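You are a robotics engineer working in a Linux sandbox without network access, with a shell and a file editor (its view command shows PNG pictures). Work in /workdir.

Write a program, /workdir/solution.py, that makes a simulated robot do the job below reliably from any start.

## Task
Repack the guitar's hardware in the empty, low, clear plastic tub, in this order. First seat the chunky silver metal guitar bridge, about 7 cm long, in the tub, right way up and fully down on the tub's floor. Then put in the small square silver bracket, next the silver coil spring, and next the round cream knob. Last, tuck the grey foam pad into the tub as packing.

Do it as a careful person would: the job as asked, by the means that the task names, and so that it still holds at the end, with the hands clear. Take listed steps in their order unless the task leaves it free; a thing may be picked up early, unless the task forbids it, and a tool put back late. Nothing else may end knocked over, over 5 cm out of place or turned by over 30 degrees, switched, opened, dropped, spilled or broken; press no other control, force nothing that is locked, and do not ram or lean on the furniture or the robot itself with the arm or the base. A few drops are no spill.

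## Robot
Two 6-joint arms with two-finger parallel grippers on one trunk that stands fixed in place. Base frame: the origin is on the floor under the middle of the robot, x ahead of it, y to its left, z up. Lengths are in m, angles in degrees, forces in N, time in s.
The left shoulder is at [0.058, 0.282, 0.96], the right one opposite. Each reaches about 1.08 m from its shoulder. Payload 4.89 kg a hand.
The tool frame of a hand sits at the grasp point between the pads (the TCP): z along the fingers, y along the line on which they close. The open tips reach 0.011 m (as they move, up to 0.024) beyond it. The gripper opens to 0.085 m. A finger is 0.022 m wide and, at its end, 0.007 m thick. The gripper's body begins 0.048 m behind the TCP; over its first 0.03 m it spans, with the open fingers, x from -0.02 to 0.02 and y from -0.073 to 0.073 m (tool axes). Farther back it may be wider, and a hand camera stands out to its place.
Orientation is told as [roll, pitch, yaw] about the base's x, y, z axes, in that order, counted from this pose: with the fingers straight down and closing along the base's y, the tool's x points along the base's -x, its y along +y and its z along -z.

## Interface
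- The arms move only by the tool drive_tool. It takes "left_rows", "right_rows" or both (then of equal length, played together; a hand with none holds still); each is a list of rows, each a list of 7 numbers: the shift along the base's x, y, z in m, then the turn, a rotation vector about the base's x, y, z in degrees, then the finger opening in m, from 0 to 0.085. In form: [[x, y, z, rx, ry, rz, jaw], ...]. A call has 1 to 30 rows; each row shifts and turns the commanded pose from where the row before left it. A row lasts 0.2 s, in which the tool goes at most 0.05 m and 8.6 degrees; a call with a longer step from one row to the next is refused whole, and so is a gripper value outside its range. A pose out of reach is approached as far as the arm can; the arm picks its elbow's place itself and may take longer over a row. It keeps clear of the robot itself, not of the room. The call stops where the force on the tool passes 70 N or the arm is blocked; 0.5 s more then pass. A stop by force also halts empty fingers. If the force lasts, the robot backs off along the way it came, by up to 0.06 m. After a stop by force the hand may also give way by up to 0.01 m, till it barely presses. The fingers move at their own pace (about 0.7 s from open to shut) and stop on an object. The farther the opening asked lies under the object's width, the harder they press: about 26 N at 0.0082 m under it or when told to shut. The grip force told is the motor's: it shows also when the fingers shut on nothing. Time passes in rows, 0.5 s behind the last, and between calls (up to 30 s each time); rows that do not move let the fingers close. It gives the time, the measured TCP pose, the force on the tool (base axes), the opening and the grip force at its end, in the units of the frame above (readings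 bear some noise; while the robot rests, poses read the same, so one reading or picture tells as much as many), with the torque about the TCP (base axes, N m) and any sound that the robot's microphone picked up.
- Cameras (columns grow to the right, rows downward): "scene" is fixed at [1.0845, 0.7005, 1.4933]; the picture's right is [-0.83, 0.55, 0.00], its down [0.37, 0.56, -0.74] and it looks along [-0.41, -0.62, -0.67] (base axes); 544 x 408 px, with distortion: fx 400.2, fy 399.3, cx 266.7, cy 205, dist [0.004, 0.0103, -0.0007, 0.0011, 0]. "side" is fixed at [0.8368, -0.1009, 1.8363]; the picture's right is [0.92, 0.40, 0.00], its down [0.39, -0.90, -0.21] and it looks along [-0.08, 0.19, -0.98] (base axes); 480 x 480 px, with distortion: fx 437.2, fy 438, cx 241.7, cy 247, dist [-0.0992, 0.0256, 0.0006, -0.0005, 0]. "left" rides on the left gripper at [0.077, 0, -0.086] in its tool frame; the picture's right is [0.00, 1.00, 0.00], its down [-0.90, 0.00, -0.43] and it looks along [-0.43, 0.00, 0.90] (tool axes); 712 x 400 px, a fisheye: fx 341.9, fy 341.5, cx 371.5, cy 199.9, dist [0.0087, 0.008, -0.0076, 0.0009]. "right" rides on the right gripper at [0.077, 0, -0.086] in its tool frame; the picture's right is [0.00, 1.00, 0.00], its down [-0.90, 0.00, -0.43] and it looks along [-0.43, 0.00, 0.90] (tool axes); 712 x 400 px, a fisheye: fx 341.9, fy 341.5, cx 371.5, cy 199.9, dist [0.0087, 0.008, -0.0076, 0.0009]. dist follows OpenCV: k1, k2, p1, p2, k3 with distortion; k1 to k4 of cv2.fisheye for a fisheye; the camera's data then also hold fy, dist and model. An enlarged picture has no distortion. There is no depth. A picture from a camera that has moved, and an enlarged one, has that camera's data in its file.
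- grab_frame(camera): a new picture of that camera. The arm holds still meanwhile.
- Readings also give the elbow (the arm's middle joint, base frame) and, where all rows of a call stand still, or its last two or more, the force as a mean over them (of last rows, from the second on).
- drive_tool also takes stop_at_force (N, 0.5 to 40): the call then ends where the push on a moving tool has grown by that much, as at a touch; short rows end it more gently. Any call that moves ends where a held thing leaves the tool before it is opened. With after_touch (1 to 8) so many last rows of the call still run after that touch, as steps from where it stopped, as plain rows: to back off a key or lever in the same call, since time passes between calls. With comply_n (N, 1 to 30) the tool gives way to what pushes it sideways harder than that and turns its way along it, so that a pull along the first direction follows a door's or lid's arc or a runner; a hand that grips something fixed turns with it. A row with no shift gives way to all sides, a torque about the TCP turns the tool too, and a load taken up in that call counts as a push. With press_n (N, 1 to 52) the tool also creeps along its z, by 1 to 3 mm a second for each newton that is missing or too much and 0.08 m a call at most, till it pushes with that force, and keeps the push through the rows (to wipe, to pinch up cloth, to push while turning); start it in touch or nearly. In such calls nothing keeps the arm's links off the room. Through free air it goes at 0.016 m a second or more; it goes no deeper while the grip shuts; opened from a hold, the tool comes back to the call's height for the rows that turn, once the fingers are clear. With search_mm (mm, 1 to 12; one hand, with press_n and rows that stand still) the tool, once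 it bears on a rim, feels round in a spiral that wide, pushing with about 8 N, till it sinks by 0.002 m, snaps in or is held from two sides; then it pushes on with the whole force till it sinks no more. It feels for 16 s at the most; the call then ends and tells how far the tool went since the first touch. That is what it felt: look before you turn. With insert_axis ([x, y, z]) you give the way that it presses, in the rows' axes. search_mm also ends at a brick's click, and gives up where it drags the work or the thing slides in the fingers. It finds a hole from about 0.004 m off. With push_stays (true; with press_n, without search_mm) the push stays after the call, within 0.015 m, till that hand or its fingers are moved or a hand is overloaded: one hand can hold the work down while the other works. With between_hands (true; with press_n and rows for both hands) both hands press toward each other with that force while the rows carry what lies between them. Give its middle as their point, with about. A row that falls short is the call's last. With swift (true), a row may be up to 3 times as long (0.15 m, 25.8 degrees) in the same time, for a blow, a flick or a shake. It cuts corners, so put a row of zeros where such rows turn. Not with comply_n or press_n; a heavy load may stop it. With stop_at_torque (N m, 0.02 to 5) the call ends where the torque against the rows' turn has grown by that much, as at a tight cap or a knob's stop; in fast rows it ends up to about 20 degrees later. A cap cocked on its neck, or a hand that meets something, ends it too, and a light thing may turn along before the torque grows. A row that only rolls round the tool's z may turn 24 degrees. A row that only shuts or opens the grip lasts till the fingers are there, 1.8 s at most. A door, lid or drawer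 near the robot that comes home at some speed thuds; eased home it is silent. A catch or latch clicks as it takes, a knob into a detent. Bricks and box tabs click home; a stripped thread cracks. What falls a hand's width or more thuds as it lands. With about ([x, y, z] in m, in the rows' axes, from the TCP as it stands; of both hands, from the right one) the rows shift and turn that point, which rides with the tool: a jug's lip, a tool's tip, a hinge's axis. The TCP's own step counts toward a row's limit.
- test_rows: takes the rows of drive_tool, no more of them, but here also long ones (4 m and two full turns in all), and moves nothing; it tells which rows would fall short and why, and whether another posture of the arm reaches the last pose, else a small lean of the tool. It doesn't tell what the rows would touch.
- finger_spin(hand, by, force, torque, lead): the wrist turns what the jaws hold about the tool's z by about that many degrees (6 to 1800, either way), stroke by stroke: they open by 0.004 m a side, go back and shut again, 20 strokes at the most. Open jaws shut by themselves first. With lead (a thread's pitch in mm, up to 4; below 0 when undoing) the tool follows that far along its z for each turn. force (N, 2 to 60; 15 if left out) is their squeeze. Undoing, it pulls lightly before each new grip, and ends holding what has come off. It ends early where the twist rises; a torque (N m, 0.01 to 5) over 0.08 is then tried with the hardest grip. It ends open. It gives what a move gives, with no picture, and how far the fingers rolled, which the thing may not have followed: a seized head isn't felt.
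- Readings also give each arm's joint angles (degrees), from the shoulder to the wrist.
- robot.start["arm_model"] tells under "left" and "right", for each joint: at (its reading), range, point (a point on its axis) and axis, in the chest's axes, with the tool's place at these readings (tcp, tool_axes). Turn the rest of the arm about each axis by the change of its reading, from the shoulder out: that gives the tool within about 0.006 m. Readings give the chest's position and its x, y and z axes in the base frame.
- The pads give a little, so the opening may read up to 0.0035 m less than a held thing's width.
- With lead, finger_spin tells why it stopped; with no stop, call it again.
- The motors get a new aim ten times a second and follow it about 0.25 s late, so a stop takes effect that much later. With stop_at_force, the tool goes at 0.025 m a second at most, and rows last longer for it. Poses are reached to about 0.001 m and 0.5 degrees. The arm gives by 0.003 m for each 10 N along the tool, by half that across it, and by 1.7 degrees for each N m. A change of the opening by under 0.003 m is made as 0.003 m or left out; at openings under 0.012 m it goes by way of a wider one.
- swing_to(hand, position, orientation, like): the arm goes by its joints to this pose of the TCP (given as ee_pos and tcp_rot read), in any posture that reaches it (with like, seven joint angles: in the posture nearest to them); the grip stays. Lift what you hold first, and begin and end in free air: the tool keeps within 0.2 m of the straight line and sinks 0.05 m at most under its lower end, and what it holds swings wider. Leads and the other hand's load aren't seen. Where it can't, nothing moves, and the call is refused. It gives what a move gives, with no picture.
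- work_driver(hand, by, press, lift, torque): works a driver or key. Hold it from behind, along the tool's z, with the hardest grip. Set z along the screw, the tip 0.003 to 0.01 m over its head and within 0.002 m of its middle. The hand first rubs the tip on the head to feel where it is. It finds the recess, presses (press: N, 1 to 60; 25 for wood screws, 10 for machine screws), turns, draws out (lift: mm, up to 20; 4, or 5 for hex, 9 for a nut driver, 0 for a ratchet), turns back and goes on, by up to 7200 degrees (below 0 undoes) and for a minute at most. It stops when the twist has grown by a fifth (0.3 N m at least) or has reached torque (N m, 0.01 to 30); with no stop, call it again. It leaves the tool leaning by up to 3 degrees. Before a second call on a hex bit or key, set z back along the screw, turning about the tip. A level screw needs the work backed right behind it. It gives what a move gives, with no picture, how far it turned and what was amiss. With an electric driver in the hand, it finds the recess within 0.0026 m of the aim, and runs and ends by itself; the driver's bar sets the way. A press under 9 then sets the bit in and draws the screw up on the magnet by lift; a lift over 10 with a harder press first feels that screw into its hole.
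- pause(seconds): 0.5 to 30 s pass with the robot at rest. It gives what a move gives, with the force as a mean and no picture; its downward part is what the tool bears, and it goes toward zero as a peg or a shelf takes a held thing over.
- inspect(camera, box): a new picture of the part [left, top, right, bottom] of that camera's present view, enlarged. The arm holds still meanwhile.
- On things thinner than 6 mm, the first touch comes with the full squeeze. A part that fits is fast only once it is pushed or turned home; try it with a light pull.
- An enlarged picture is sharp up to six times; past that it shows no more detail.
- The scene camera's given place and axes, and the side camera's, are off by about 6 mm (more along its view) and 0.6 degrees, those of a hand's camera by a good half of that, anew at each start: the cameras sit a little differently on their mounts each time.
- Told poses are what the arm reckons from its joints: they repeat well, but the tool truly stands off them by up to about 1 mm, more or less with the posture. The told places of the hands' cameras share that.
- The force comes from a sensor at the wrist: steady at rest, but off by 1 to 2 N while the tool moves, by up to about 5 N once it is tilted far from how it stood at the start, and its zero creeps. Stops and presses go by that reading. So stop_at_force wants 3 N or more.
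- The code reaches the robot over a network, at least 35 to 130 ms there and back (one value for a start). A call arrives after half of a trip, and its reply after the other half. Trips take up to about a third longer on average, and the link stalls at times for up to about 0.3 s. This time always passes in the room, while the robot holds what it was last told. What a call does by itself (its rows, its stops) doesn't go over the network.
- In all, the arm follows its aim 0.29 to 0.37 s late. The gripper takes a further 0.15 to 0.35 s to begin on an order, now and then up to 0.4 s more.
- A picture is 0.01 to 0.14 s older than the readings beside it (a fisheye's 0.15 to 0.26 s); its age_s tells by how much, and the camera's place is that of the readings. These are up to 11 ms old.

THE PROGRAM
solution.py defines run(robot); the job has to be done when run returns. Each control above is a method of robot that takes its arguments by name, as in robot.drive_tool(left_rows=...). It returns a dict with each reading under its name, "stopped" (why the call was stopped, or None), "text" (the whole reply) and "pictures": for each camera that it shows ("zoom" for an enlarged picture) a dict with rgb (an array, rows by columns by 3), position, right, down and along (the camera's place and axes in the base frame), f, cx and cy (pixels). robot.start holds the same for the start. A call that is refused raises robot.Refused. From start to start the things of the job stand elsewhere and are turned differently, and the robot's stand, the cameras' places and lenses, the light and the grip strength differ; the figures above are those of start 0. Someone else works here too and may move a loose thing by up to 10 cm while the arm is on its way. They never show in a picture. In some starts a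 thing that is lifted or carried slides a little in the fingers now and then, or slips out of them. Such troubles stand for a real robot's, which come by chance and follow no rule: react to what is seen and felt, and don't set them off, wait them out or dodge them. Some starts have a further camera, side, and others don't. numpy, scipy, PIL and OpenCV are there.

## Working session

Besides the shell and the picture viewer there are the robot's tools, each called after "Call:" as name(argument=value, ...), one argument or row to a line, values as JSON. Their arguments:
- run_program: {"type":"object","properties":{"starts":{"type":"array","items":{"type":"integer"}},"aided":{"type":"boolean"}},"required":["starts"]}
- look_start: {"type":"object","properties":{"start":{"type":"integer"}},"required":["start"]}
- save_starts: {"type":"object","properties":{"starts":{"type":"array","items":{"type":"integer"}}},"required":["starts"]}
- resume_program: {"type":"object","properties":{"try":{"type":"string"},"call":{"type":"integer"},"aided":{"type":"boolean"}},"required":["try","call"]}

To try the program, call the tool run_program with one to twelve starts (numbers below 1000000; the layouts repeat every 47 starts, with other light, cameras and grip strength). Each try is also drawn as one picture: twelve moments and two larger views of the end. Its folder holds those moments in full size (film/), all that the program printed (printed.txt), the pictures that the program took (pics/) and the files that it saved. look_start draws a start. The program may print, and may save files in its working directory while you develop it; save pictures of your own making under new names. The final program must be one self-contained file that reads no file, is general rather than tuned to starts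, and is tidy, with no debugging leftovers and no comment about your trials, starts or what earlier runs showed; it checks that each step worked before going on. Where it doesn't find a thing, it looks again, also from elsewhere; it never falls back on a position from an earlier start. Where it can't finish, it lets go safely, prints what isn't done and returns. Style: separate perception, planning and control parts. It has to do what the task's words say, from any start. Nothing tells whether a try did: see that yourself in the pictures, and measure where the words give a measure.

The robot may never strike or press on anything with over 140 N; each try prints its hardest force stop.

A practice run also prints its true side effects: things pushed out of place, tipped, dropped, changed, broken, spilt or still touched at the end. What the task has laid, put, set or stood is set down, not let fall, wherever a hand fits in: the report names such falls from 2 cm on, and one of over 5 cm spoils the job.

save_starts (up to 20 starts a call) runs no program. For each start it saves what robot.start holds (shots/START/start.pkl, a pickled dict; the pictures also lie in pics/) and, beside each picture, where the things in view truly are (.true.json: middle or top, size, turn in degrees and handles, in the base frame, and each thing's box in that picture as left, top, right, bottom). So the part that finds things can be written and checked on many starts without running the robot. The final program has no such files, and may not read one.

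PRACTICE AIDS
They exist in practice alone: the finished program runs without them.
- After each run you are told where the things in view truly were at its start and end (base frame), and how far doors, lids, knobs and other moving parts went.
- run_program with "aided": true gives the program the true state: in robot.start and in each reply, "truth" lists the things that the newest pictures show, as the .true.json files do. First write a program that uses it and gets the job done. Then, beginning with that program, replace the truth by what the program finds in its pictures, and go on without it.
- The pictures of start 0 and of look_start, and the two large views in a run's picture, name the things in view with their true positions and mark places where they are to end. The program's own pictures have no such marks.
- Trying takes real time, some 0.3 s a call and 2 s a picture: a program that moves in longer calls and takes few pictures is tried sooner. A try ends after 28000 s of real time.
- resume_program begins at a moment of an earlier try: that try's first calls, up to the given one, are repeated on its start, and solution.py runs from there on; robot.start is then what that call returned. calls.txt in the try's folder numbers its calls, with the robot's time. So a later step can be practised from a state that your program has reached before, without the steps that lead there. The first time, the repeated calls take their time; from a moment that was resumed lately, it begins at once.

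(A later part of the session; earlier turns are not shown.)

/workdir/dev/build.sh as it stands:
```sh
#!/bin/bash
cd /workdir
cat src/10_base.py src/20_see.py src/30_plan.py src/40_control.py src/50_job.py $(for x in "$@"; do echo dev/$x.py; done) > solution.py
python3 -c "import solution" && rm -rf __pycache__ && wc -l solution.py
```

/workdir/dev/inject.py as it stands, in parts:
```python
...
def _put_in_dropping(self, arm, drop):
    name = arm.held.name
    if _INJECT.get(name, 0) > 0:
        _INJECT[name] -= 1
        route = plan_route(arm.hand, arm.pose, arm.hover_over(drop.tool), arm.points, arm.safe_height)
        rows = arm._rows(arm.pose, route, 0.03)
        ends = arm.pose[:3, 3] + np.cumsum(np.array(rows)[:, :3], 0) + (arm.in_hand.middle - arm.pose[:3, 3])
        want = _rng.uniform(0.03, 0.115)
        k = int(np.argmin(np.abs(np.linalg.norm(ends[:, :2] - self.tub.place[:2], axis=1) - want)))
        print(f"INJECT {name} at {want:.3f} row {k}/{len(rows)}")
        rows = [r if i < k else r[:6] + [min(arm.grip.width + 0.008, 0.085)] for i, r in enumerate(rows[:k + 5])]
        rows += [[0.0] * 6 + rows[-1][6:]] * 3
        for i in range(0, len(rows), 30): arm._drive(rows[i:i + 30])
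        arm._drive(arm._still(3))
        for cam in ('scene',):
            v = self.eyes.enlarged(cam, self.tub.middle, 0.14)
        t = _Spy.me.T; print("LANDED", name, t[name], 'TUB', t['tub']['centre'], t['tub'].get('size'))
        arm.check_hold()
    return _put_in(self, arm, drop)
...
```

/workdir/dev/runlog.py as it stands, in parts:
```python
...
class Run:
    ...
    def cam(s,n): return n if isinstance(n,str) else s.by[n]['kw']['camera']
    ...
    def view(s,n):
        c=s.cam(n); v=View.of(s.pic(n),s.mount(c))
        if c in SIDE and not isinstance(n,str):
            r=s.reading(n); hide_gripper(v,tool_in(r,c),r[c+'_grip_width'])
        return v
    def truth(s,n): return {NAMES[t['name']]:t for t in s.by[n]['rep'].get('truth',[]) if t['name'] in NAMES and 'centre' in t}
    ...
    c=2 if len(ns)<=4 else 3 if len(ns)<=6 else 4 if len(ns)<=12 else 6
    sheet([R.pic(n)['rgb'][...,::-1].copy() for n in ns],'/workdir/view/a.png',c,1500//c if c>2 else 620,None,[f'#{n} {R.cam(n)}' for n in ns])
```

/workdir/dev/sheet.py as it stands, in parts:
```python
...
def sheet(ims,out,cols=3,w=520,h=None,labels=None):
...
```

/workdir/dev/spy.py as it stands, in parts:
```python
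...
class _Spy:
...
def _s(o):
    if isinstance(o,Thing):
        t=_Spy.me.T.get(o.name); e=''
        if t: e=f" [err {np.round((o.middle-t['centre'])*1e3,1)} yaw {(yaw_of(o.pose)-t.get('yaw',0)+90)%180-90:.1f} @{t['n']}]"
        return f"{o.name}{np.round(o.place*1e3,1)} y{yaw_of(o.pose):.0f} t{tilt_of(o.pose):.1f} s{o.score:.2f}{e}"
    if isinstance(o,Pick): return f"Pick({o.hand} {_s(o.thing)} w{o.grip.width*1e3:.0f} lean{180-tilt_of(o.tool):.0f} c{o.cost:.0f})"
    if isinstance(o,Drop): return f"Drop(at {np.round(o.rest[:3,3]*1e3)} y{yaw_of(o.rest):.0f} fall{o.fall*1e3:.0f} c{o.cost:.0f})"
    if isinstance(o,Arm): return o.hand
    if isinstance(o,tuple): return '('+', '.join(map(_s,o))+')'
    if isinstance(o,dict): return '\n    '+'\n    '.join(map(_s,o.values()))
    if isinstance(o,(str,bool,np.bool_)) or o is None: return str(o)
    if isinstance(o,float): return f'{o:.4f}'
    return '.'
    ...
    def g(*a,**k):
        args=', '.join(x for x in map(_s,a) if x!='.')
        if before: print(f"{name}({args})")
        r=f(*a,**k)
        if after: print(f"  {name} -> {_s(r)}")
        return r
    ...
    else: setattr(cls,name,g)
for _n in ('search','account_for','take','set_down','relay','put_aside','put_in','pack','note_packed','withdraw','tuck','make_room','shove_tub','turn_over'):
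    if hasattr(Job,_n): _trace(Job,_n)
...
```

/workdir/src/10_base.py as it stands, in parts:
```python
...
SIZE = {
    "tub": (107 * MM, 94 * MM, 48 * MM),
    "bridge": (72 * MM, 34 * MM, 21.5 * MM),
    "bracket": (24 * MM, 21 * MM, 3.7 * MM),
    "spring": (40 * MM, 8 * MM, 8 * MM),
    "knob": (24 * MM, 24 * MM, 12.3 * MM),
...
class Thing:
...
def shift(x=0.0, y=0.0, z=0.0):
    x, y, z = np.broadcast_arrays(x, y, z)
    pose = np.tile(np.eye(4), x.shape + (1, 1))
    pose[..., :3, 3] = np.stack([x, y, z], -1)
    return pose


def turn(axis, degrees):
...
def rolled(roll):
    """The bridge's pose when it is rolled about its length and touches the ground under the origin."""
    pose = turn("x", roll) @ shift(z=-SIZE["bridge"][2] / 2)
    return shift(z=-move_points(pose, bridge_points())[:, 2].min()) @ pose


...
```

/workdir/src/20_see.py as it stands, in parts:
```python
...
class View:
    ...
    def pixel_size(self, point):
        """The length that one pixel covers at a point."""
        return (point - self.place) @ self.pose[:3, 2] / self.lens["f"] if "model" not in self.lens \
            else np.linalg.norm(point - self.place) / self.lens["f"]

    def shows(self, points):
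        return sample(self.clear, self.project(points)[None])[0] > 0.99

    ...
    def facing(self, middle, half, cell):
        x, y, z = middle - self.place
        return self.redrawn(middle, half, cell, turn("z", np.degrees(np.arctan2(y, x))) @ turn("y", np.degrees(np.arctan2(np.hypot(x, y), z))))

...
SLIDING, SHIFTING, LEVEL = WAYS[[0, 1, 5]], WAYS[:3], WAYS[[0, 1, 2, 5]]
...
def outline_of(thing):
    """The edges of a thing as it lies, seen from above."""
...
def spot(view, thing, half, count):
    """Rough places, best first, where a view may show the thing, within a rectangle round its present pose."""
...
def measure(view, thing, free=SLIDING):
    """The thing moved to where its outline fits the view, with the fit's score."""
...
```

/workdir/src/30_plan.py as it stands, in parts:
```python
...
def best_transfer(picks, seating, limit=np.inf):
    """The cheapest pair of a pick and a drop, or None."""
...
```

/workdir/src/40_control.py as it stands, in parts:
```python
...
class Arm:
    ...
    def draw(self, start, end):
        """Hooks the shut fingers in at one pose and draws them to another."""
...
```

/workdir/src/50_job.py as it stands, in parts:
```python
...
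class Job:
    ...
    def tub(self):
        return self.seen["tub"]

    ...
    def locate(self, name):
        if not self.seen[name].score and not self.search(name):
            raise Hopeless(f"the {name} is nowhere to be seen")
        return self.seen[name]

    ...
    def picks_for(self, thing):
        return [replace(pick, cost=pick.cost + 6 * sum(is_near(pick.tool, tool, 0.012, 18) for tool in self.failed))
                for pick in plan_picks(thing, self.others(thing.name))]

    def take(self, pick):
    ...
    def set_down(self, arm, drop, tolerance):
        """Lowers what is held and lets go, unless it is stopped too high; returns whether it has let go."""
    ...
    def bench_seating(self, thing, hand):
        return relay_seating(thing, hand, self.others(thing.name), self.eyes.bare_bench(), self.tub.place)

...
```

```bash
cd /workdir/dev; awk '/^pack/{f=1} f' ../runs/016_start69/trace.txt | grep -v "^      #\|lower ->\|close_on\|let_go" | cut -c1-130 | head -70
```

```text
pack(bridge)
take(Pick(left bridge[850.8 -72.2 800. ] y-90 t0.0 s0.98 [err [-1.2  2.8 -0.2] yaw 0.4 @13] w34 lean20 c2))
  look_closely -> (bridge[853.3 -76.  800. ] y-89 t0.0 s0.97 [err [ 1.3 -1.  -0.2] yaw 0.8 @16], .)
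put_in(left, Drop(at [981.  76. 803.] y-20 fall0 c3))
  look_closely -> (tub[982.   74.3 800. ] y-20 t0.0 s0.84 [err [0.  0.3 0. ] yaw 0.2 @23], .)
set_down(left, Drop(at [982.  74. 803.] y-20 fall0 c4), 0.0050)
account_for(left)
  look_closely -> (tub[981.8  74.5 800. ] y-20 t0.0 s0.88 [err [-0.2  0.5  0. ] yaw 0.2 @31], .)
  bridge_in_tub -> bridge[980.1  74.5 805. ] y-19 t1.4 s0.81 [err [-1.1  0.7  0.7] yaw 0.6 @31]
note_packed(bridge[980.1  74.5 805. ] y-19 t1.4 s0.81 [err [-1.1  0.7  0.7] yaw 0.6 @31], 0.0030)
pack(bracket)
take(Pick(left bracket[920.2 209.8 800. ] y47 t0.0 s0.97 [err [-0.8  1.8 -0.1] yaw 0.4 @31] w21 lean30 c5))
  look_closely -> (bracket[920.6 208.  800. ] y48 t0.0 s0.96 [err [-0.4  0.  -0.1] yaw 0.7 @33], .)
put_in(left, Drop(at [1000.   60.  816.] y-19 fall0 c3))
bracket: the bracket slipped out
account_for(left)
  look_closely -> (tub[981.8  74.3 800. ] y-20 t0.0 s0.88 [err [-0.2  0.3  0. ] yaw 0.2 @44], .)
  look_closely -> (None, None)
search(bracket)
  look_closely -> (tub[982.   74.1 800. ] y-20 t0.0 s0.89 [err [-0.   0.1  0. ] yaw 0.2 @49], .)
  look_closely -> (None, None)
  _search -> None
  _search -> None
  _search -> None
  _search -> None
  _search -> None
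  _search -> None
note_packed(bracket[995.3  70.2 856.3] y-15 t0.8 s0.96 [err [ 14.3 -27.7  51.2] yaw 4.1 @78], 0.0165)
pack(spring)
take(Pick(left spring[827.7 410.1 800. ] y33 t0.0 s0.89 [err [-0.3  1.1  0. ] yaw -0.3 @78] w8 lean20 c3))
  look_closely -> (spring[830.6 410.6 800. ] y32 t0.0 s0.89 [err [2.6 1.6 0. ] yaw -0.6 @81], .)
put_in(left, Drop(at [972.  87. 816.] y-19 fall7 c17))
  look_closely -> (tub[982.   74.6 800. ] y-20 t0.0 s0.83 [err [-0.   0.6  0. ] yaw 0.2 @89], .)
set_down(left, Drop(at [972.  87. 816.] y-19 fall7 c17), 0.0050)
account_for(left)
  look_closely -> (tub[981.8  74.7 800. ] y-20 t0.0 s0.89 [err [-0.2  0.7  0. ] yaw 0.2 @95], .)
  look_closely -> (None, None)
note_packed(spring[971.9  87.1 816.5] y-19 t0.0 s0.89 [err [ 1.9  0.1 -0.5] yaw 0.6 @98], 0.0165)
pack(knob)
take(Pick(left knob[824.9 352.4 800. ] y0 t0.0 s0.96 [err [-0.1  1.4  0.1] yaw -29.0 @98] w24 lean30 c3))
  look_closely -> (knob[826.2 351.5 800. ] y0 t0.0 s0.95 [err [1.2 0.5 0.1] yaw -29.0 @100], .)
put_in(left, Drop(at [1007.   63.  816.] y-19 fall5 c4))
  look_closely -> (tub[982.   74.5 800. ] y-20 t0.0 s0.85 [err [-0.   0.5  0. ] yaw 0.2 @107], .)
set_down(left, Drop(at [1007.   63.  816.] y-19 fall5 c4), 0.0050)
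account_for(left)
  look_closely -> (tub[984.  79. 800.] y-16 t0.0 s0.89 [err [0. 1. 0.] yaw 0.8 @113], .)
  look_closely -> (None, None)
note_packed(knob[1007.    63.   816.5] y-19 t0.0 s0.95 [err [-0.  -2.  -0.3] yaw -32.4 @116], 0.0165)
pack(pad)
make_room(pad[979.7 144.4 800. ] y-34 t0.0 s0.92 [err [-2.3 -0.6  0. ] yaw -33.8 @116])
shove_tub(pad[979.7 144.4 800. ] y-34 t0.0 s0.92 [err [-2.3 -0.6  0. ] yaw -33.8 @116])
  look_closely -> (tub[983.   77.4 800. ] y-16 t0.0 s0.90 [err [-1.  -0.6  0. ] yaw 0.6 @118], .)
  look_closely -> (tub[976.5  48.7 800. ] y-19 t0.0 s0.93 [err [-0.5 -0.3  0. ] yaw -0.2 @127], .)
pack(pad)
take(Pick(left pad[979.7 144.4 800. ] y-34 t0.0 s0.92 [err [-2.3 -0.6  0. ] yaw -33.8 @127] w39 lean25 c5))
  look_closely -> (pad[982.6 145.2 800. ] y-27 t0.0 s0.92 [err [0.6 0.2 0. ] yaw -27.5 @129], .)
put_in(left, Drop(at [962.  49. 816.] y-19 fall12 c5))
  look_closely -> (tub[977.1  50.1 800. ] y-19 t0.0 s0.85 [err [0.1 1.1 0. ] yaw -0.2 @136], .)
set_down(left, Drop(at [963.  50. 816.] y-19 fall12 c5), 0.0050)
account_for(left)
  look_closely -> (tub[977.1  50.1 800. ] y-19 t0.0 s0.93 [err [0.1 1.1 0. ] yaw -0.1 @143], .)
  look_closely -> (None, None)
tuck(left, pad[962.7  50.2 816.5] y-19 t0.0 s0.92 [err [ 0.7  3.2 -4.5] yaw -18.7 @146])
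  press -> (0.0025, 5.3000)
note_packed(pad[962.7  50.2 816.5] y-19 t0.0 s0.92 [err [ 0.7  7.2 -3.5] yaw -18.7 @153], 0.0165)
All five things are in the tub.
withdraw()
```

```bash
cd /workdir/dev; cat > topple.py <<'E'

_pack_all = Job.pack_all
def _pack_all_toppled(self):
    roll = int(np.random.default_rng().choice([72, -72, 72]))
    try:
        b = self.locate("bridge"); s = self.bench_seating(b, "left")
        s.seats = s.seats @ rolled(roll)
        t = best_transfer([p for p in self.picks_for(b) if p.grip.width > 0.06], s)
        self.set_down(self.take(t.pick), t.drop, 0.008)
    except Trouble as e: print("TOPPLE trouble", e)
    print("TOPPLED", roll)
    _pack_all(self)
Job.pack_all = _pack_all_toppled
E
sed -i 's/_INJECT = .*/_INJECT = dict(bridge=1, bracket=1, spring=1, knob=2, pad=1)/; s/_rng.uniform(0.03, 0.115)/_rng.uniform(0.02, 0.075) if name == "bridge" else _rng.uniform(0.03, 0.13)/' inject.py
sed -i "s/'shove_tub','turn_over'/'shove_tub','examine'/; s/y{yaw_of(o.pose):.0f} t{/y{yaw_of(o.pose):.0f}{' ROLL%d'%o.roll if o.roll else ''} t{/" spy.py
./build.sh spy inject topple
```

```text
1624 solution.py
```

Call:
run_program(
  starts=[79,80,81,82,83,84,85,86],
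  aided=true,
)

```text
start 79: the program ran to its end; ended at 791 s after 158 calls; force stops 0; side effects: none; picture: runs/017_start79/film.png
truly, at the start (base frame, m): guitar bridge middle [0.89, -0.15, 0.811], turned 64.0 degrees; clear hardware tub top [0.816, -0.017, 0.803], turned 70.0 degrees; jack bracket middle [0.946, -0.173, 0.802], turned 95.0 degrees; clear hardware tub middle [0.816, -0.017, 0.824], turned 66.0 degrees; tremolo spring middle [0.939, 0.065, 0.804], turned 14.0 degrees; control knob middle [0.891, 0.137, 0.806], turned -3.0 degrees; grey foam cleaning pad middle [0.885, 0.21, 0.814]; nine volt battery middle [0.865, -0.332, 0.808], turned -90.0 degrees
truly, at the end (base frame, m): guitar bridge middle [0.795, 0.133, 0.816], turned -29.0 degrees; clear hardware tub top [0.803, 0.034, 0.803], turned 70.0 degrees; jack bracket middle [0.946, -0.173, 0.802], turned 95.0 degrees; clear hardware tub middle [0.803, 0.034, 0.824], turned 66.0 degrees; tremolo spring middle [0.939, 0.065, 0.804], turned 14.0 degrees; control knob middle [0.891, 0.137, 0.806], turned -3.0 degrees; grey foam cleaning pad middle [0.885, 0.21, 0.814]; nine volt battery middle [0.865, -0.332, 0.808], turned -90.0 degrees
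truly, parts that move: control plate tone knob turns from 0 (shut) to 300 (open) degrees: 0 at the start, 0 to 0 on the way, 0 at the end; control plate volume knob turns from 0 (shut) to 300 (open) degrees: 0 at the start, 0 to 0 on the way, 0 at the end; third tuning peg turns from 0 (shut) to 360 (open) degrees: 0 at the start, 0 to 0 on the way, 0 at the end; second tuning peg turns from 0 (shut) to 360 (open) degrees: 0 at the start, 0 to 0 on the way, 0 at the end; third string post turns from 0 (shut) to 360 (open) degrees: 0 at the start, 0 to 0 on the way, 0 at the end; first tuning peg turns from 0 (shut) to 360 (open) degrees: 0 at the start, 0 to 0 on the way, 0 at the end; second string post turns from 0 (shut) to 360 (open) degrees: 0 at the start, 0 to 0 on the way, 0 at the end; first string post turns from 0 (shut) to 360 (open) degrees: 0 at the start, 0 to 0 on the way, 0 at the end
bridge: bridge is not where it was x6 | Stopped, as bridge is nowhere to be seen. Not pack real 1585 sim 791

start 80: the program ran to its end; ended at 479 s after 250 calls; force stops 0; side effects: none; picture: runs/017_start80/film.png
truly, at the start (base frame, m): guitar bridge middle [0.813, -0.365, 0.811], turned -99.0 degrees; clear hardware tub top [0.814, -0.173, 0.803], turned 11.0 degrees; jack bracket middle [0.831, -0.293, 0.802], turned 70.0 degrees; clear hardware tub middle [0.814, -0.173, 0.824], turned 7.0 degrees; tremolo spring middle [0.947, -0.362, 0.804], turned 163.0 degrees; control knob middle [0.914, 0.07, 0.806], turned 4.0 degrees; grey foam cleaning pad middle [0.853, 0.116, 0.814]; nine volt battery middle [0.865, -0.536, 0.808], turned -90.0 degrees
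truly, at the end (base frame, m): guitar bridge middle [0.813, -0.174, 0.815], turned -168.0 degrees; clear hardware tub top [0.811, -0.169, 0.803], turned 14.0 degrees; jack bracket middle [0.816, -0.153, 0.814], turned -78.0 degrees; clear hardware tub middle [0.811, -0.169, 0.824], turned 10.0 degrees; tremolo spring middle [0.807, -0.141, 0.808], turned -170.0 degrees; control knob middle [0.8, -0.106, 0.81], turned -12.0 degrees; grey foam cleaning pad middle [0.833, -0.086, 0.821]; nine volt battery middle [0.865, -0.536, 0.808], turned -90.0 degrees
truly, parts that move: ink pad lid turns from 0 (shut) to 115 (open) degrees: -0 at the start, -0 to -0 on the way, -0 at the end; third tuning peg turns from 0 (shut) to 360 (open) degrees: 0 at the start, 0 to 0 on the way, 0 at the end; second tuning peg turns from 0 (shut) to 360 (open) degrees: 0 at the start, 0 to 0 on the way, 0 at the end; first tuning peg turns from 0 (shut) to 360 (open) degrees: 0 at the start, 0 to 0 on the way, 0 at the end; sixth tuning peg turns from 0 (shut) to 360 (open) degrees: -0 at the start, -0 to -0 on the way, -0 at the end; fifth tuning peg turns from 0 (shut) to 360 (open) degrees: -0 at the start, -0 to -0 on the way, -0 at the end; fourth tuning peg turns from 0 (shut) to 360 (open) degrees: -0 at the start, -0 to -0 on the way, -0 at the end; control plate volume knob turns from 0 (shut) to 300 (open) degrees: 0 at the start, 0 to 0 on the way, 0 at the end
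bridge: bridge slipped out x2 | bracket: bracket slipped out x2 | spring: spring slipped out | knob: knob slipped out x2 | pad: pad slipped out | Stopped, as pad is nowhere to be seen. Not packed: real 937 sim 479

start 81: the program ran to its end; ended at 384 s after 101 calls; force stops 0; side effects: none; picture: runs/017_start81/film.png
truly, at the start (base frame, m): guitar bridge middle [0.793, -0.171, 0.811], turned -88.0 degrees; clear hardware tub top [1.024, -0.08, 0.803], turned 101.0 degrees; jack bracket middle [0.818, -0.252, 0.802], turned 174.0 degrees; clear hardware tub middle [1.024, -0.08, 0.824], turned 97.0 degrees; tremolo spring middle [0.965, -0.26, 0.804], turned -112.0 degrees; control knob middle [0.818, 0.143, 0.806], turned -66.0 degrees; grey foam cleaning pad middle [1.03, 0.151, 0.814]
truly, at the end (base frame, m): guitar bridge middle [1.04, -0.046, 0.828], turned 147.0 degrees; clear hardware tub top [1.039, -0.064, 0.803], turned 82.0 degrees; jack bracket middle [0.818, -0.252, 0.802], turned 174.0 degrees; clear hardware tub middle [1.039, -0.064, 0.824], turned 78.0 degrees; tremolo spring middle [0.965, -0.26, 0.804], turned -112.0 degrees; control knob middle [0.818, 0.143, 0.806], turned -66.0 degrees; grey foam cleaning pad middle [1.03, 0.151, 0.814]
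truly, parts that move: third tuning peg turns from 0 (shut) to 360 (open) degrees: 0 at the start, 0 to 0 on the way, 0 at the end; second tuning peg turns from 0 (shut) to 360 (open) degrees: 0 at the start, 0 to 0 on the way, 0 at the end; first tuning peg turns from 0 (shut) to 360 (open) degrees: 0 at the start, 0 to 0 on the way, 0 at the end; third string post turns from 0 (shut) to 360 (open) degrees: 0 at the start, 0 to 0 on the way, 0 at the end; second string post turns from 0 (shut) to 360 (open) degrees: 0 at the start, 0 to 0 on the way, 0 at the end; sixth tuning peg turns from 0 (shut) to 360 (open) degrees: -0 at the start, -0 to -0 on the way, -0 at the end; fifth tuning peg turns from 0 (shut) to 360 (open) degrees: -0 at the start, -0 to -0 on the way, -0 at the end; control plate tone knob turns from 0 (shut) to 300 (open) degrees: 0 at the start, 0 to 0 on the way, 0 at the end
bridge: bridge slipped out x2 | Stopped, as bridge is nowhere to be seen. Not pack real 951 sim 384

start 82: the program ran to its end; ended at 451 s after 214 calls; force stops 0; side effects: none; picture: runs/017_start82/film.png
truly, at the start (base frame, m): guitar bridge middle [0.784, -0.217, 0.811], turned 124.0 degrees; clear hardware tub top [0.967, -0.131, 0.803], turned -45.0 degrees; jack bracket middle [0.94, -0.032, 0.802], turned -139.0 degrees; clear hardware tub middle [0.967, -0.131, 0.824], turned -49.0 degrees; tremolo spring middle [0.858, -0.005, 0.804], turned -18.0 degrees; control knob middle [0.888, 0.238, 0.806], turned 141.0 degrees; grey foam cleaning pad middle [0.864, 0.312, 0.814]; nine volt battery middle [0.865, -0.366, 0.808], turned -90.0 degrees
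truly, at the end (base frame, m): guitar bridge middle [0.993, -0.16, 0.815], turned 159.0 degrees; clear hardware tub top [1.0, -0.159, 0.803], turned -20.0 degrees; jack bracket middle [0.975, -0.147, 0.819], turned 158.0 degrees; clear hardware tub middle [1.0, -0.159, 0.824], turned -24.0 degrees; tremolo spring middle [0.988, -0.158, 0.824], turned 132.0 degrees; control knob middle [0.964, -0.09, 0.81], turned 59.0 degrees; grey foam cleaning pad middle [0.864, 0.312, 0.814]; nine volt battery middle [0.865, -0.366, 0.808], turned -90.0 degrees
truly, parts that move: ink pad lid turns from 0 (shut) to 115 (open) degrees: -0 at the start, -0 to -0 on the way, -0 at the end; third tuning peg turns from 0 (shut) to 360 (open) degrees: 0 at the start, 0 to 0 on the way, 0 at the end; second tuning peg turns from 0 (shut) to 360 (open) degrees: 0 at the start, 0 to 0 on the way, 0 at the end; second string post turns from 0 (shut) to 360 (open) degrees: 0 at the start, 0 to 0 on the way, 0 at the end; first tuning peg turns from 0 (shut) to 360 (open) degrees: 0 at the start, 0 to 0 on the way, 0 at the end; sixth string post turns from 0 (shut) to 360 (open) degrees: -0 at the start, -0 to -0 on the way, -0 at the end; third string post turns from 0 (shut) to 360 (open) degrees: 0 at the start, 0 to 0 on the way, 0 at the end; control plate tone knob turns from 0 (shut) to 300 (open) degrees: 0 at the start, 0 to 0 on the way, 0 at the end
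bridge: bridge slipped out | bracket: bracket slipped out | bracket: bracket is not where it was | spring: spring slipped out | knob: knob slipped out | knob: tub is not where it was | Stopped, as tub is nowhere to be seen. Not packed: real 958 sim 451

start 83: the program ran to its end; ended at 439 s after 96 calls; force stops 0; side effects: none; picture: runs/017_start83/film.png
truly, at the start (base frame, m): guitar bridge middle [0.761, -0.089, 0.811], turned 126.0 degrees; clear hardware tub top [0.948, 0.036, 0.803], turned -136.0 degrees; jack bracket middle [0.898, -0.084, 0.802], turned -145.0 degrees; clear hardware tub middle [0.948, 0.036, 0.824], turned -140.0 degrees; tremolo spring middle [0.909, 0.382, 0.804], turned -43.0 degrees; control knob middle [0.81, 0.325, 0.806], turned -9.0 degrees; grey foam cleaning pad middle [0.702, 0.11, 0.814]; nine volt battery middle [0.815, -0.237, 0.808], turned -90.0 degrees
truly, at the end (base frame, m): guitar bridge middle [0.927, 0.018, 0.837], turned -172.0 degrees; clear hardware tub top [0.946, 0.035, 0.803], turned -136.0 degrees; jack bracket middle [0.898, -0.084, 0.802], turned -145.0 degrees; clear hardware tub middle [0.946, 0.035, 0.824], turned -140.0 degrees; tremolo spring middle [0.909, 0.382, 0.804], turned -43.0 degrees; control knob middle [0.81, 0.325, 0.806], turned -9.0 degrees; grey foam cleaning pad middle [0.702, 0.11, 0.814]; nine volt battery middle [0.815, -0.237, 0.808], turned -90.0 degrees
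truly, parts that move: third tuning peg turns from 0 (shut) to 360 (open) degrees: 0 at the start, 0 to 0 on the way, 0 at the end; second tuning peg turns from 0 (shut) to 360 (open) degrees: 0 at the start, 0 to 0 on the way, 0 at the end; sixth string post turns from 0 (shut) to 360 (open) degrees: -0 at the start, -0 to -0 on the way, -0 at the end; first tuning peg turns from 0 (shut) to 360 (open) degrees: 0 at the start, 0 to 0 on the way, 0 at the end; sixth tuning peg turns from 0 (shut) to 360 (open) degrees: -0 at the start, -0 to -0 on the way, -0 at the end; third string post turns from 0 (shut) to 360 (open) degrees: 0 at the start, 0 to 0 on the way, 0 at the end; second string post turns from 0 (shut) to 360 (open) degrees: 0 at the start, 0 to 0 on the way, 0 at the end; fifth string post turns from 0 (shut) to 360 (open) degrees: -0 at the start, -0 to -0 on the way, -0 at the end
bridge: bridge slipped out | bridge: bridge is not where it was x2 | Stopped, as bridge is nowhere to be seen. Not pack real 1003 sim 439

start 84: the program ran to its end; ended at 271 s after 60 calls; force stops 0; side effects: none; picture: runs/017_start84/film.png
truly, at the start (base frame, m): guitar bridge middle [0.96, -0.237, 0.811], turned 48.0 degrees; clear hardware tub top [0.836, -0.133, 0.803], turned -122.0 degrees; jack bracket middle [0.752, -0.203, 0.802], turned 54.0 degrees; clear hardware tub middle [0.836, -0.133, 0.824], turned -126.0 degrees; tremolo spring middle [0.998, -0.142, 0.804], turned -59.0 degrees; control knob middle [0.793, 0.041, 0.806], turned -105.0 degrees; grey foam cleaning pad middle [0.834, 0.308, 0.814]
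truly, at the end (base frame, m): guitar bridge middle [0.826, 0.136, 0.816], turned -15.0 degrees; clear hardware tub top [0.836, -0.133, 0.803], turned -122.0 degrees; jack bracket middle [0.752, -0.203, 0.802], turned 54.0 degrees; clear hardware tub middle [0.836, -0.133, 0.824], turned -126.0 degrees; tremolo spring middle [0.998, -0.142, 0.804], turned -59.0 degrees; control knob middle [0.793, 0.041, 0.806], turned -105.0 degrees; grey foam cleaning pad middle [0.834, 0.308, 0.814]; nine volt battery middle [0.865, -0.407, 0.808], turned -90.0 degrees
truly, parts that move: ink pad lid turns from 0 (shut) to 115 (open) degrees: -0 at the start, -0 to -0 on the way, -0 at the end; control plate volume knob turns from 0 (shut) to 300 (open) degrees: 0 at the start, 0 to 0 on the way, 0 at the end; third tuning peg turns from 0 (shut) to 360 (open) degrees: 0 at the start, 0 to 0 on the way, 0 at the end; second tuning peg turns from 0 (shut) to 360 (open) degrees: 0 at the start, 0 to 0 on the way, 0 at the end; first tuning peg turns from 0 (shut) to 360 (open) degrees: 0 at the start, 0 to 0 on the way, 0 at the end; sixth tuning peg turns from 0 (shut) to 360 (open) degrees: -0 at the start, -0 to -0 on the way, -0 at the end; fifth tuning peg turns from 0 (shut) to 360 (open) degrees: -0 at the start, -0 to -0 on the way, -0 at the end; third string post turns from 0 (shut) to 360 (open) degrees: 0 at the start, 0 to 0 on the way, 0 at the end
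Stopped, as bridge is nowhere to be seen. Not pack real 706 sim 271

start 85: the program ran to its end; ended at 307 s after 67 calls; force stops 0; side effects: none; picture: runs/017_start85/film.png
truly, at the start (base frame, m): guitar bridge middle [1.011, -0.174, 0.811], turned 91.0 degrees; clear hardware tub top [0.954, 0.011, 0.803], turned 158.0 degrees; jack bracket middle [0.858, -0.022, 0.802], turned 78.0 degrees; clear hardware tub middle [0.954, 0.011, 0.824], turned 154.0 degrees; tremolo spring middle [0.819, -0.1, 0.804], turned -94.0 degrees; control knob middle [0.824, 0.079, 0.806], turned 112.0 degrees; grey foam cleaning pad middle [0.812, 0.197, 0.814]
truly, at the end (base frame, m): guitar bridge middle [0.915, 0.151, 0.816], turned -15.0 degrees; clear hardware tub top [0.954, 0.011, 0.803], turned 158.0 degrees; jack bracket middle [0.858, -0.022, 0.802], turned 78.0 degrees; clear hardware tub middle [0.954, 0.011, 0.824], turned 154.0 degrees; tremolo spring middle [0.819, -0.1, 0.804], turned -94.0 degrees; control knob middle [0.824, 0.079, 0.806], turned 112.0 degrees; grey foam cleaning pad middle [0.812, 0.197, 0.814]
truly, parts that move: control plate tone knob turns from 0 (shut) to 300 (open) degrees: 0 at the start, 0 to 0 on the way, 0 at the end; control plate volume knob turns from 0 (shut) to 300 (open) degrees: 0 at the start, 0 to 0 on the way, 0 at the end; third tuning peg turns from 0 (shut) to 360 (open) degrees: 0 at the start, 0 to 0 on the way, 0 at the end; second tuning peg turns from 0 (shut) to 360 (open) degrees: 0 at the start, 0 to 0 on the way, 0 at the end; first tuning peg turns from 0 (shut) to 360 (open) degrees: 0 at the start, 0 to 0 on the way, 0 at the end; sixth tuning peg turns from 0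 (shut) to 360 (open) degrees: -0 at the start, -0 to -0 on the way, -0 at the end; third string post turns from 0 (shut) to 360 (open) degrees: 0 at the start, 0 to 0 on the way, 0 at the end; second string post turns from 0 (shut) to 360 (open) degrees: 0 at the start, 0 to 0 on the way, 0 at the end
Stopped, as bridge is nowhere to be seen. Not pack real 802 sim 307

start 86: the program ran to its end; ended at 432 s after 204 calls; force stops 0; side effects: none; picture: runs/017_start86/film.png
truly, at the start (base frame, m): guitar bridge middle [0.792, -0.382, 0.811], turned -106.0 degrees; clear hardware tub top [0.926, -0.336, 0.803], turned 52.0 degrees; jack bracket middle [0.791, -0.487, 0.802], turned 153.0 degrees; clear hardware tub middle [0.926, -0.336, 0.824], turned 48.0 degrees; tremolo spring middle [0.969, -0.193, 0.804], turned -153.0 degrees; control knob middle [0.831, 0.024, 0.806], turned -159.0 degrees; grey foam cleaning pad middle [0.795, -0.056, 0.814]; nine volt battery middle [0.865, -0.525, 0.808], turned -90.0 degrees
truly, at the end (base frame, m): guitar bridge middle [0.94, -0.355, 0.815], turned 58.0 degrees; clear hardware tub top [0.941, -0.354, 0.803], turned 64.0 degrees; jack bracket middle [0.927, -0.381, 0.819], turned 149.0 degrees; clear hardware tub middle [0.941, -0.354, 0.824], turned 60.0 degrees; tremolo spring middle [0.962, -0.37, 0.808], turned -122.0 degrees; control knob middle [0.927, -0.379, 0.827], turned -127.0 degrees; grey foam cleaning pad middle [0.954, -0.346, 0.832]; nine volt battery middle [0.865, -0.525, 0.808], turned -90.0 degrees
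truly, parts that move: ink pad lid turns from 0 (shut) to 115 (open) degrees: -0 at the start, -0 to -0 on the way, -0 at the end; control plate volume knob turns from 0 (shut) to 300 (open) degrees: 0 at the start, 0 to 0 on the way, 0 at the end; third tuning peg turns from 0 (shut) to 360 (open) degrees: 0 at the start, 0 to 0 on the way, 0 at the end; second tuning peg turns from 0 (shut) to 360 (open) degrees: 0 at the start, 0 to 0 on the way, 0 at the end; first tuning peg turns from 0 (shut) to 360 (open) degrees: 0 at the start, 0 to 0 on the way, 0 at the end; sixth tuning peg turns from 0 (shut) to 360 (open) degrees: -0 at the start, -0 to -0 on the way, -0 at the end; fifth tuning peg turns from 0 (shut) to 360 (open) degrees: -0 at the start, -0 to -0 on the way, -0 at the end; fourth tuning peg turns from 0 (shut) to 360 (open) degrees: -0 at the start, -0 to -0 on the way, -0 at the end
bridge: bridge slipped out | bracket: bracket slipped out x2 | spring: spring slipped out | spring: spring lies elsewhere than planned | knob: knob slipped out | pad: pad slipped out | All five things are in tub. real 912 sim 432
```

```bash
cd /workdir/dev; grep -h "TOPPLED" ../runs/017*/trace.txt | tr '\n' ' '; cat > t2.py <<'E'
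from runlog import *
ims=[];lab=[]
for s,name in ((79,'bridge'),(84,'bridge'),(85,'bridge'),(81,'bridge'),(83,'bridge'),(80,'pad'),(82,'tub')):
    R=Run(f'017_start{s}')
    t=next(R.truth(e['n'])[name] for e in R.log[::-1] if name in R.truth(e['n'])); print(s,t['centre'],t.get('tilt'),t.get('yaw'))
    got=[]
    for n in list(R.file)[::-1]:
        tt=R.truth(n).get(name)
        if tt and np.linalg.norm(np.subtract(tt['centre'],t['centre']))>0.004: break
        if R.by[n]['name']!='inspect': continue
        v=R.view(n)
        if v.shows(np.array([t['centre']]))[0] and v.pixel_size(np.array(t['centre']))<0.0007: got.append((n,v))
    print([(n,R.cam(n)) for n,_ in got])
    for n,v in [got[i] for i in np.linspace(0,len(got)-1,4).round().astype(int)]:
        c=v.facing(np.array(t['centre']),0.07,0.0005)
        ims.append(np.clip(c.rgb,0,255).astype(np.uint8)[...,::-1].copy()); lab.append(f'{s} #{n} {R.cam(n)}')
sheet(ims,'/workdir/view/a.png',4,250,None,lab)
E
python3 t2.py | cut -c1-250
```

```text
TOPPLED 72 TOPPLED -72 TOPPLED 72 TOPPLED -72 TOPPLED 72 TOPPLED 72 TOPPLED 72 TOPPLED -72 79 [0.795, 0.133, 0.816] 70 -29.0
[(150, 'right'), (144, 'left'), (140, 'left'), (136, 'scene'), (135, 'scene'), (134, 'scene'), (131, 'side'), (130, 'side'), (126, 'left'), (124, 'left'), (118, 'right'), (111, 'right'), (107, 'left'), (99, 'right'), (94, 'left'), (92, 'left'), (88, 
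84 [0.826, 0.136, 0.816] 70 -15.0
[(53, 'left'), (51, 'left'), (48, 'right'), (42, 'left'), (37, 'scene'), (35, 'scene'), (31, 'side'), (28, 'left'), (26, 'left'), (23, 'right'), (21, 'right')]
85 [0.915, 0.151, 0.816] 70 -15.0
[(60, 'left'), (58, 'left'), (55, 'right'), (35, 'scene'), (33, 'side'), (31, 'side'), (26, 'left'), (23, 'right'), (21, 'right')]
81 [1.04, -0.046, 0.828] 24 147.0
[(98, 'right'), (95, 'right'), (79, 'scene'), (76, 'right'), (74, 'right'), (73, 'right'), (71, 'side'), (68, 'right'), (66, 'right'), (65, 'right'), (61, 'right'), (60, 'right'), (57, 'scene')]
83 [0.927, 0.018, 0.837] 58 -172.0
[(84, 'left'), (75, 'scene'), (73, 'scene'), (67, 'left'), (62, 'left'), (61, 'left'), (57, 'right'), (52, 'left'), (47, 'left'), (46, 'left'), (43, 'right'), (39, 'left'), (36, 'side'), (33, 'left'), (31, 'left'), (30, 'left'), (27, 'right'), (25, '
80 [0.833, -0.086, 0.821] None None
[(246, 'right'), (241, 'right'), (230, 'left'), (224, 'scene'), (220, 'right'), (218, 'right'), (217, 'right'), (215, 'side'), (209, 'right'), (199, 'left'), (196, 'left'), (194, 'scene')]
82 [1.0, -0.159, 0.824] 0 -24.0
[(213, 'right'), (210, 'right'), (208, 'right'), (206, 'right'), (198, 'scene'), (195, 'right'), (193, 'right'), (191, 'side'), (188, 'right'), (186, 'right'), (184, 'right'), (182, 'right'), (179, 'scene'), (169, 'right'), (167, 'right'), (164, 'rig
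```

View /workdir/view/a.png

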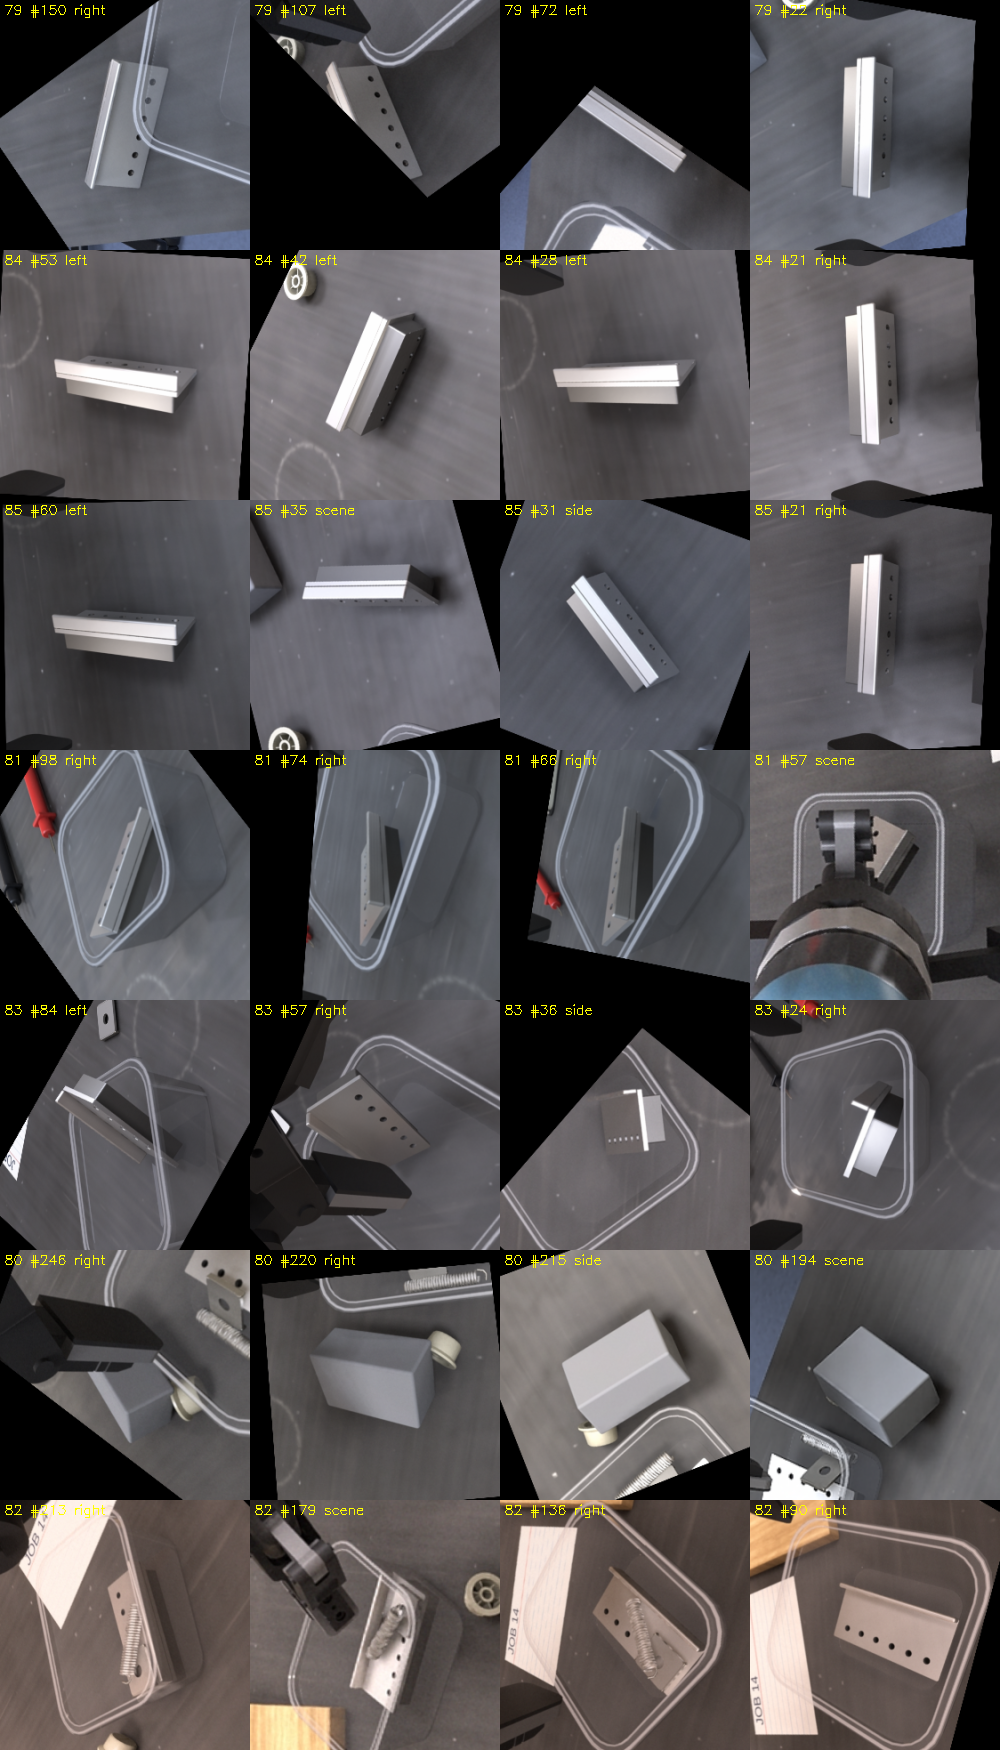

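```bash
cd /workdir/dev; cat > t10.py <<'E'
from runlog import *
R=Run('017_start82'); tub=Thing('tub',shift(1.0,-0.159,0.8)@turn('z',-24),SIZE['tub']); ims=[]
for n in (182,184,186,188,193,195,206,208,210,213,136,90):
    v=R.view(n); f=measure(v,tub,LEVEL); g=max((measure(v,h,LEVEL) for h in spot(v,tub,0.025,3)),key=lambda f:f.score)
    print(n,R.cam(n),'%.2f'%f.score,np.round((f.place-tub.place)*1e3,1),'%.2f'%g.score,np.round((g.place-tub.place)*1e3,1),end=' | ')
    if n in (182,186,193,213):
        c=v.facing(tub.middle,0.088,0.0006); ims.append(draw(c,outline_of(tub),f.pose,k=500))
sheet(ims,'/workdir/view/a.png',4,375,None,list('abcd'))
E
python3 t10.py; grep -v "^      #" ../runs/017_start82/trace.txt | tail -22 | cut -c1-140
```

```text
182 right 0.49 [-1.2  0.6  0. ] 0.49 [-1.2  0.6  0.1] | 184 right 0.49 [-1.1  0.6  0. ] 0.49 [-1.2  0.6  0.1] | 186 right 0.61 [-1.3  0.2 -0. ] 0.61 [-1.3  0.2 -0. ] | 188 right 0.61 [-1.4  0.1 -0.1] 0.61 [-1.4  0.1 -0.1] | 193 right 0.63 [-1.3  0.4  0.3] 0.62 [-1.3  0.4  0.3] | 195 right 0.62 [-1.3  0.5  0.3] 0.62 [-1.3  0.5  0.2] | 206 right 0.64 [-2.2  0.1  0.6] 0.64 [-2.2  0.1  0.6] | 208 right 0.61 [-1.1  0.1  0.2] 0.61 [-1.1  0.1  0.3] | 210 right 0.61 [-1.1  0.1  0.3] 0.61 [-1.1  0.1  0.3] | 213 right 0.61 [-1.8 -2.7  2.3] 0.61 [-1.8 -2.7  2.3] | 136 right 0.60 [-1.1 -0.2  0.3] 0.60 [-1.1 -0.2  0.3] | 90 right 0.64 [-0.6  0.4  0.3] 0.64 [-0.6  0.4  0.3] | LANDED knob {'name': 'control knob', 'centre': [0.964, -0.09, 0.81], 'size': [0.024, 0.023, 0.012], 'yaw': 59.0, 'tilt': 76, 'foot_top_z': [
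knob: the knob slipped out
account_for(right)
examine(right, knob[ 971.  -144.   856.2] y-24 t0.6 s0.96 [err [  6.9 -54.   52.3] yaw -83.4 @181])
  look_closely -> (None, None)
knob: the tub is not where it was
account_for(right)
search(tub)
examine(right, tub[ 998.9 -159.1  800. ] y-24 t0.0 s0.00 [err [-1.1 -0.1  0. ] yaw -0.3 @185])
  look_closely -> (None, None)
  _search -> tub[1000.2 -160.3  800. ] y-24 t0.0 s0.71 [err [ 0.2 -1.3  0. ] yaw -0.2 @191]
examine(right, tub[1000.2 -160.3  800. ] y-24 t0.0 s0.71 [err [ 0.2 -1.3  0. ] yaw -0.2 @192])
  look_closely -> (None, None)
  _search -> None
  _search -> None
  _search -> None
  _search -> tub[ 998.3 -158.9  800. ] y-24 t0.0 s0.64 [err [-1.7  0.1  0. ] yaw -0.3 @206]
examine(right, tub[ 998.3 -158.9  800. ] y-24 t0.0 s0.64 [err [-1.7  0.1  0. ] yaw -0.3 @207])
  look_closely -> (None, None)
  _search -> None
Stopped, as the tub is nowhere to be seen. Not packed: knob, pad.
withdraw()
```

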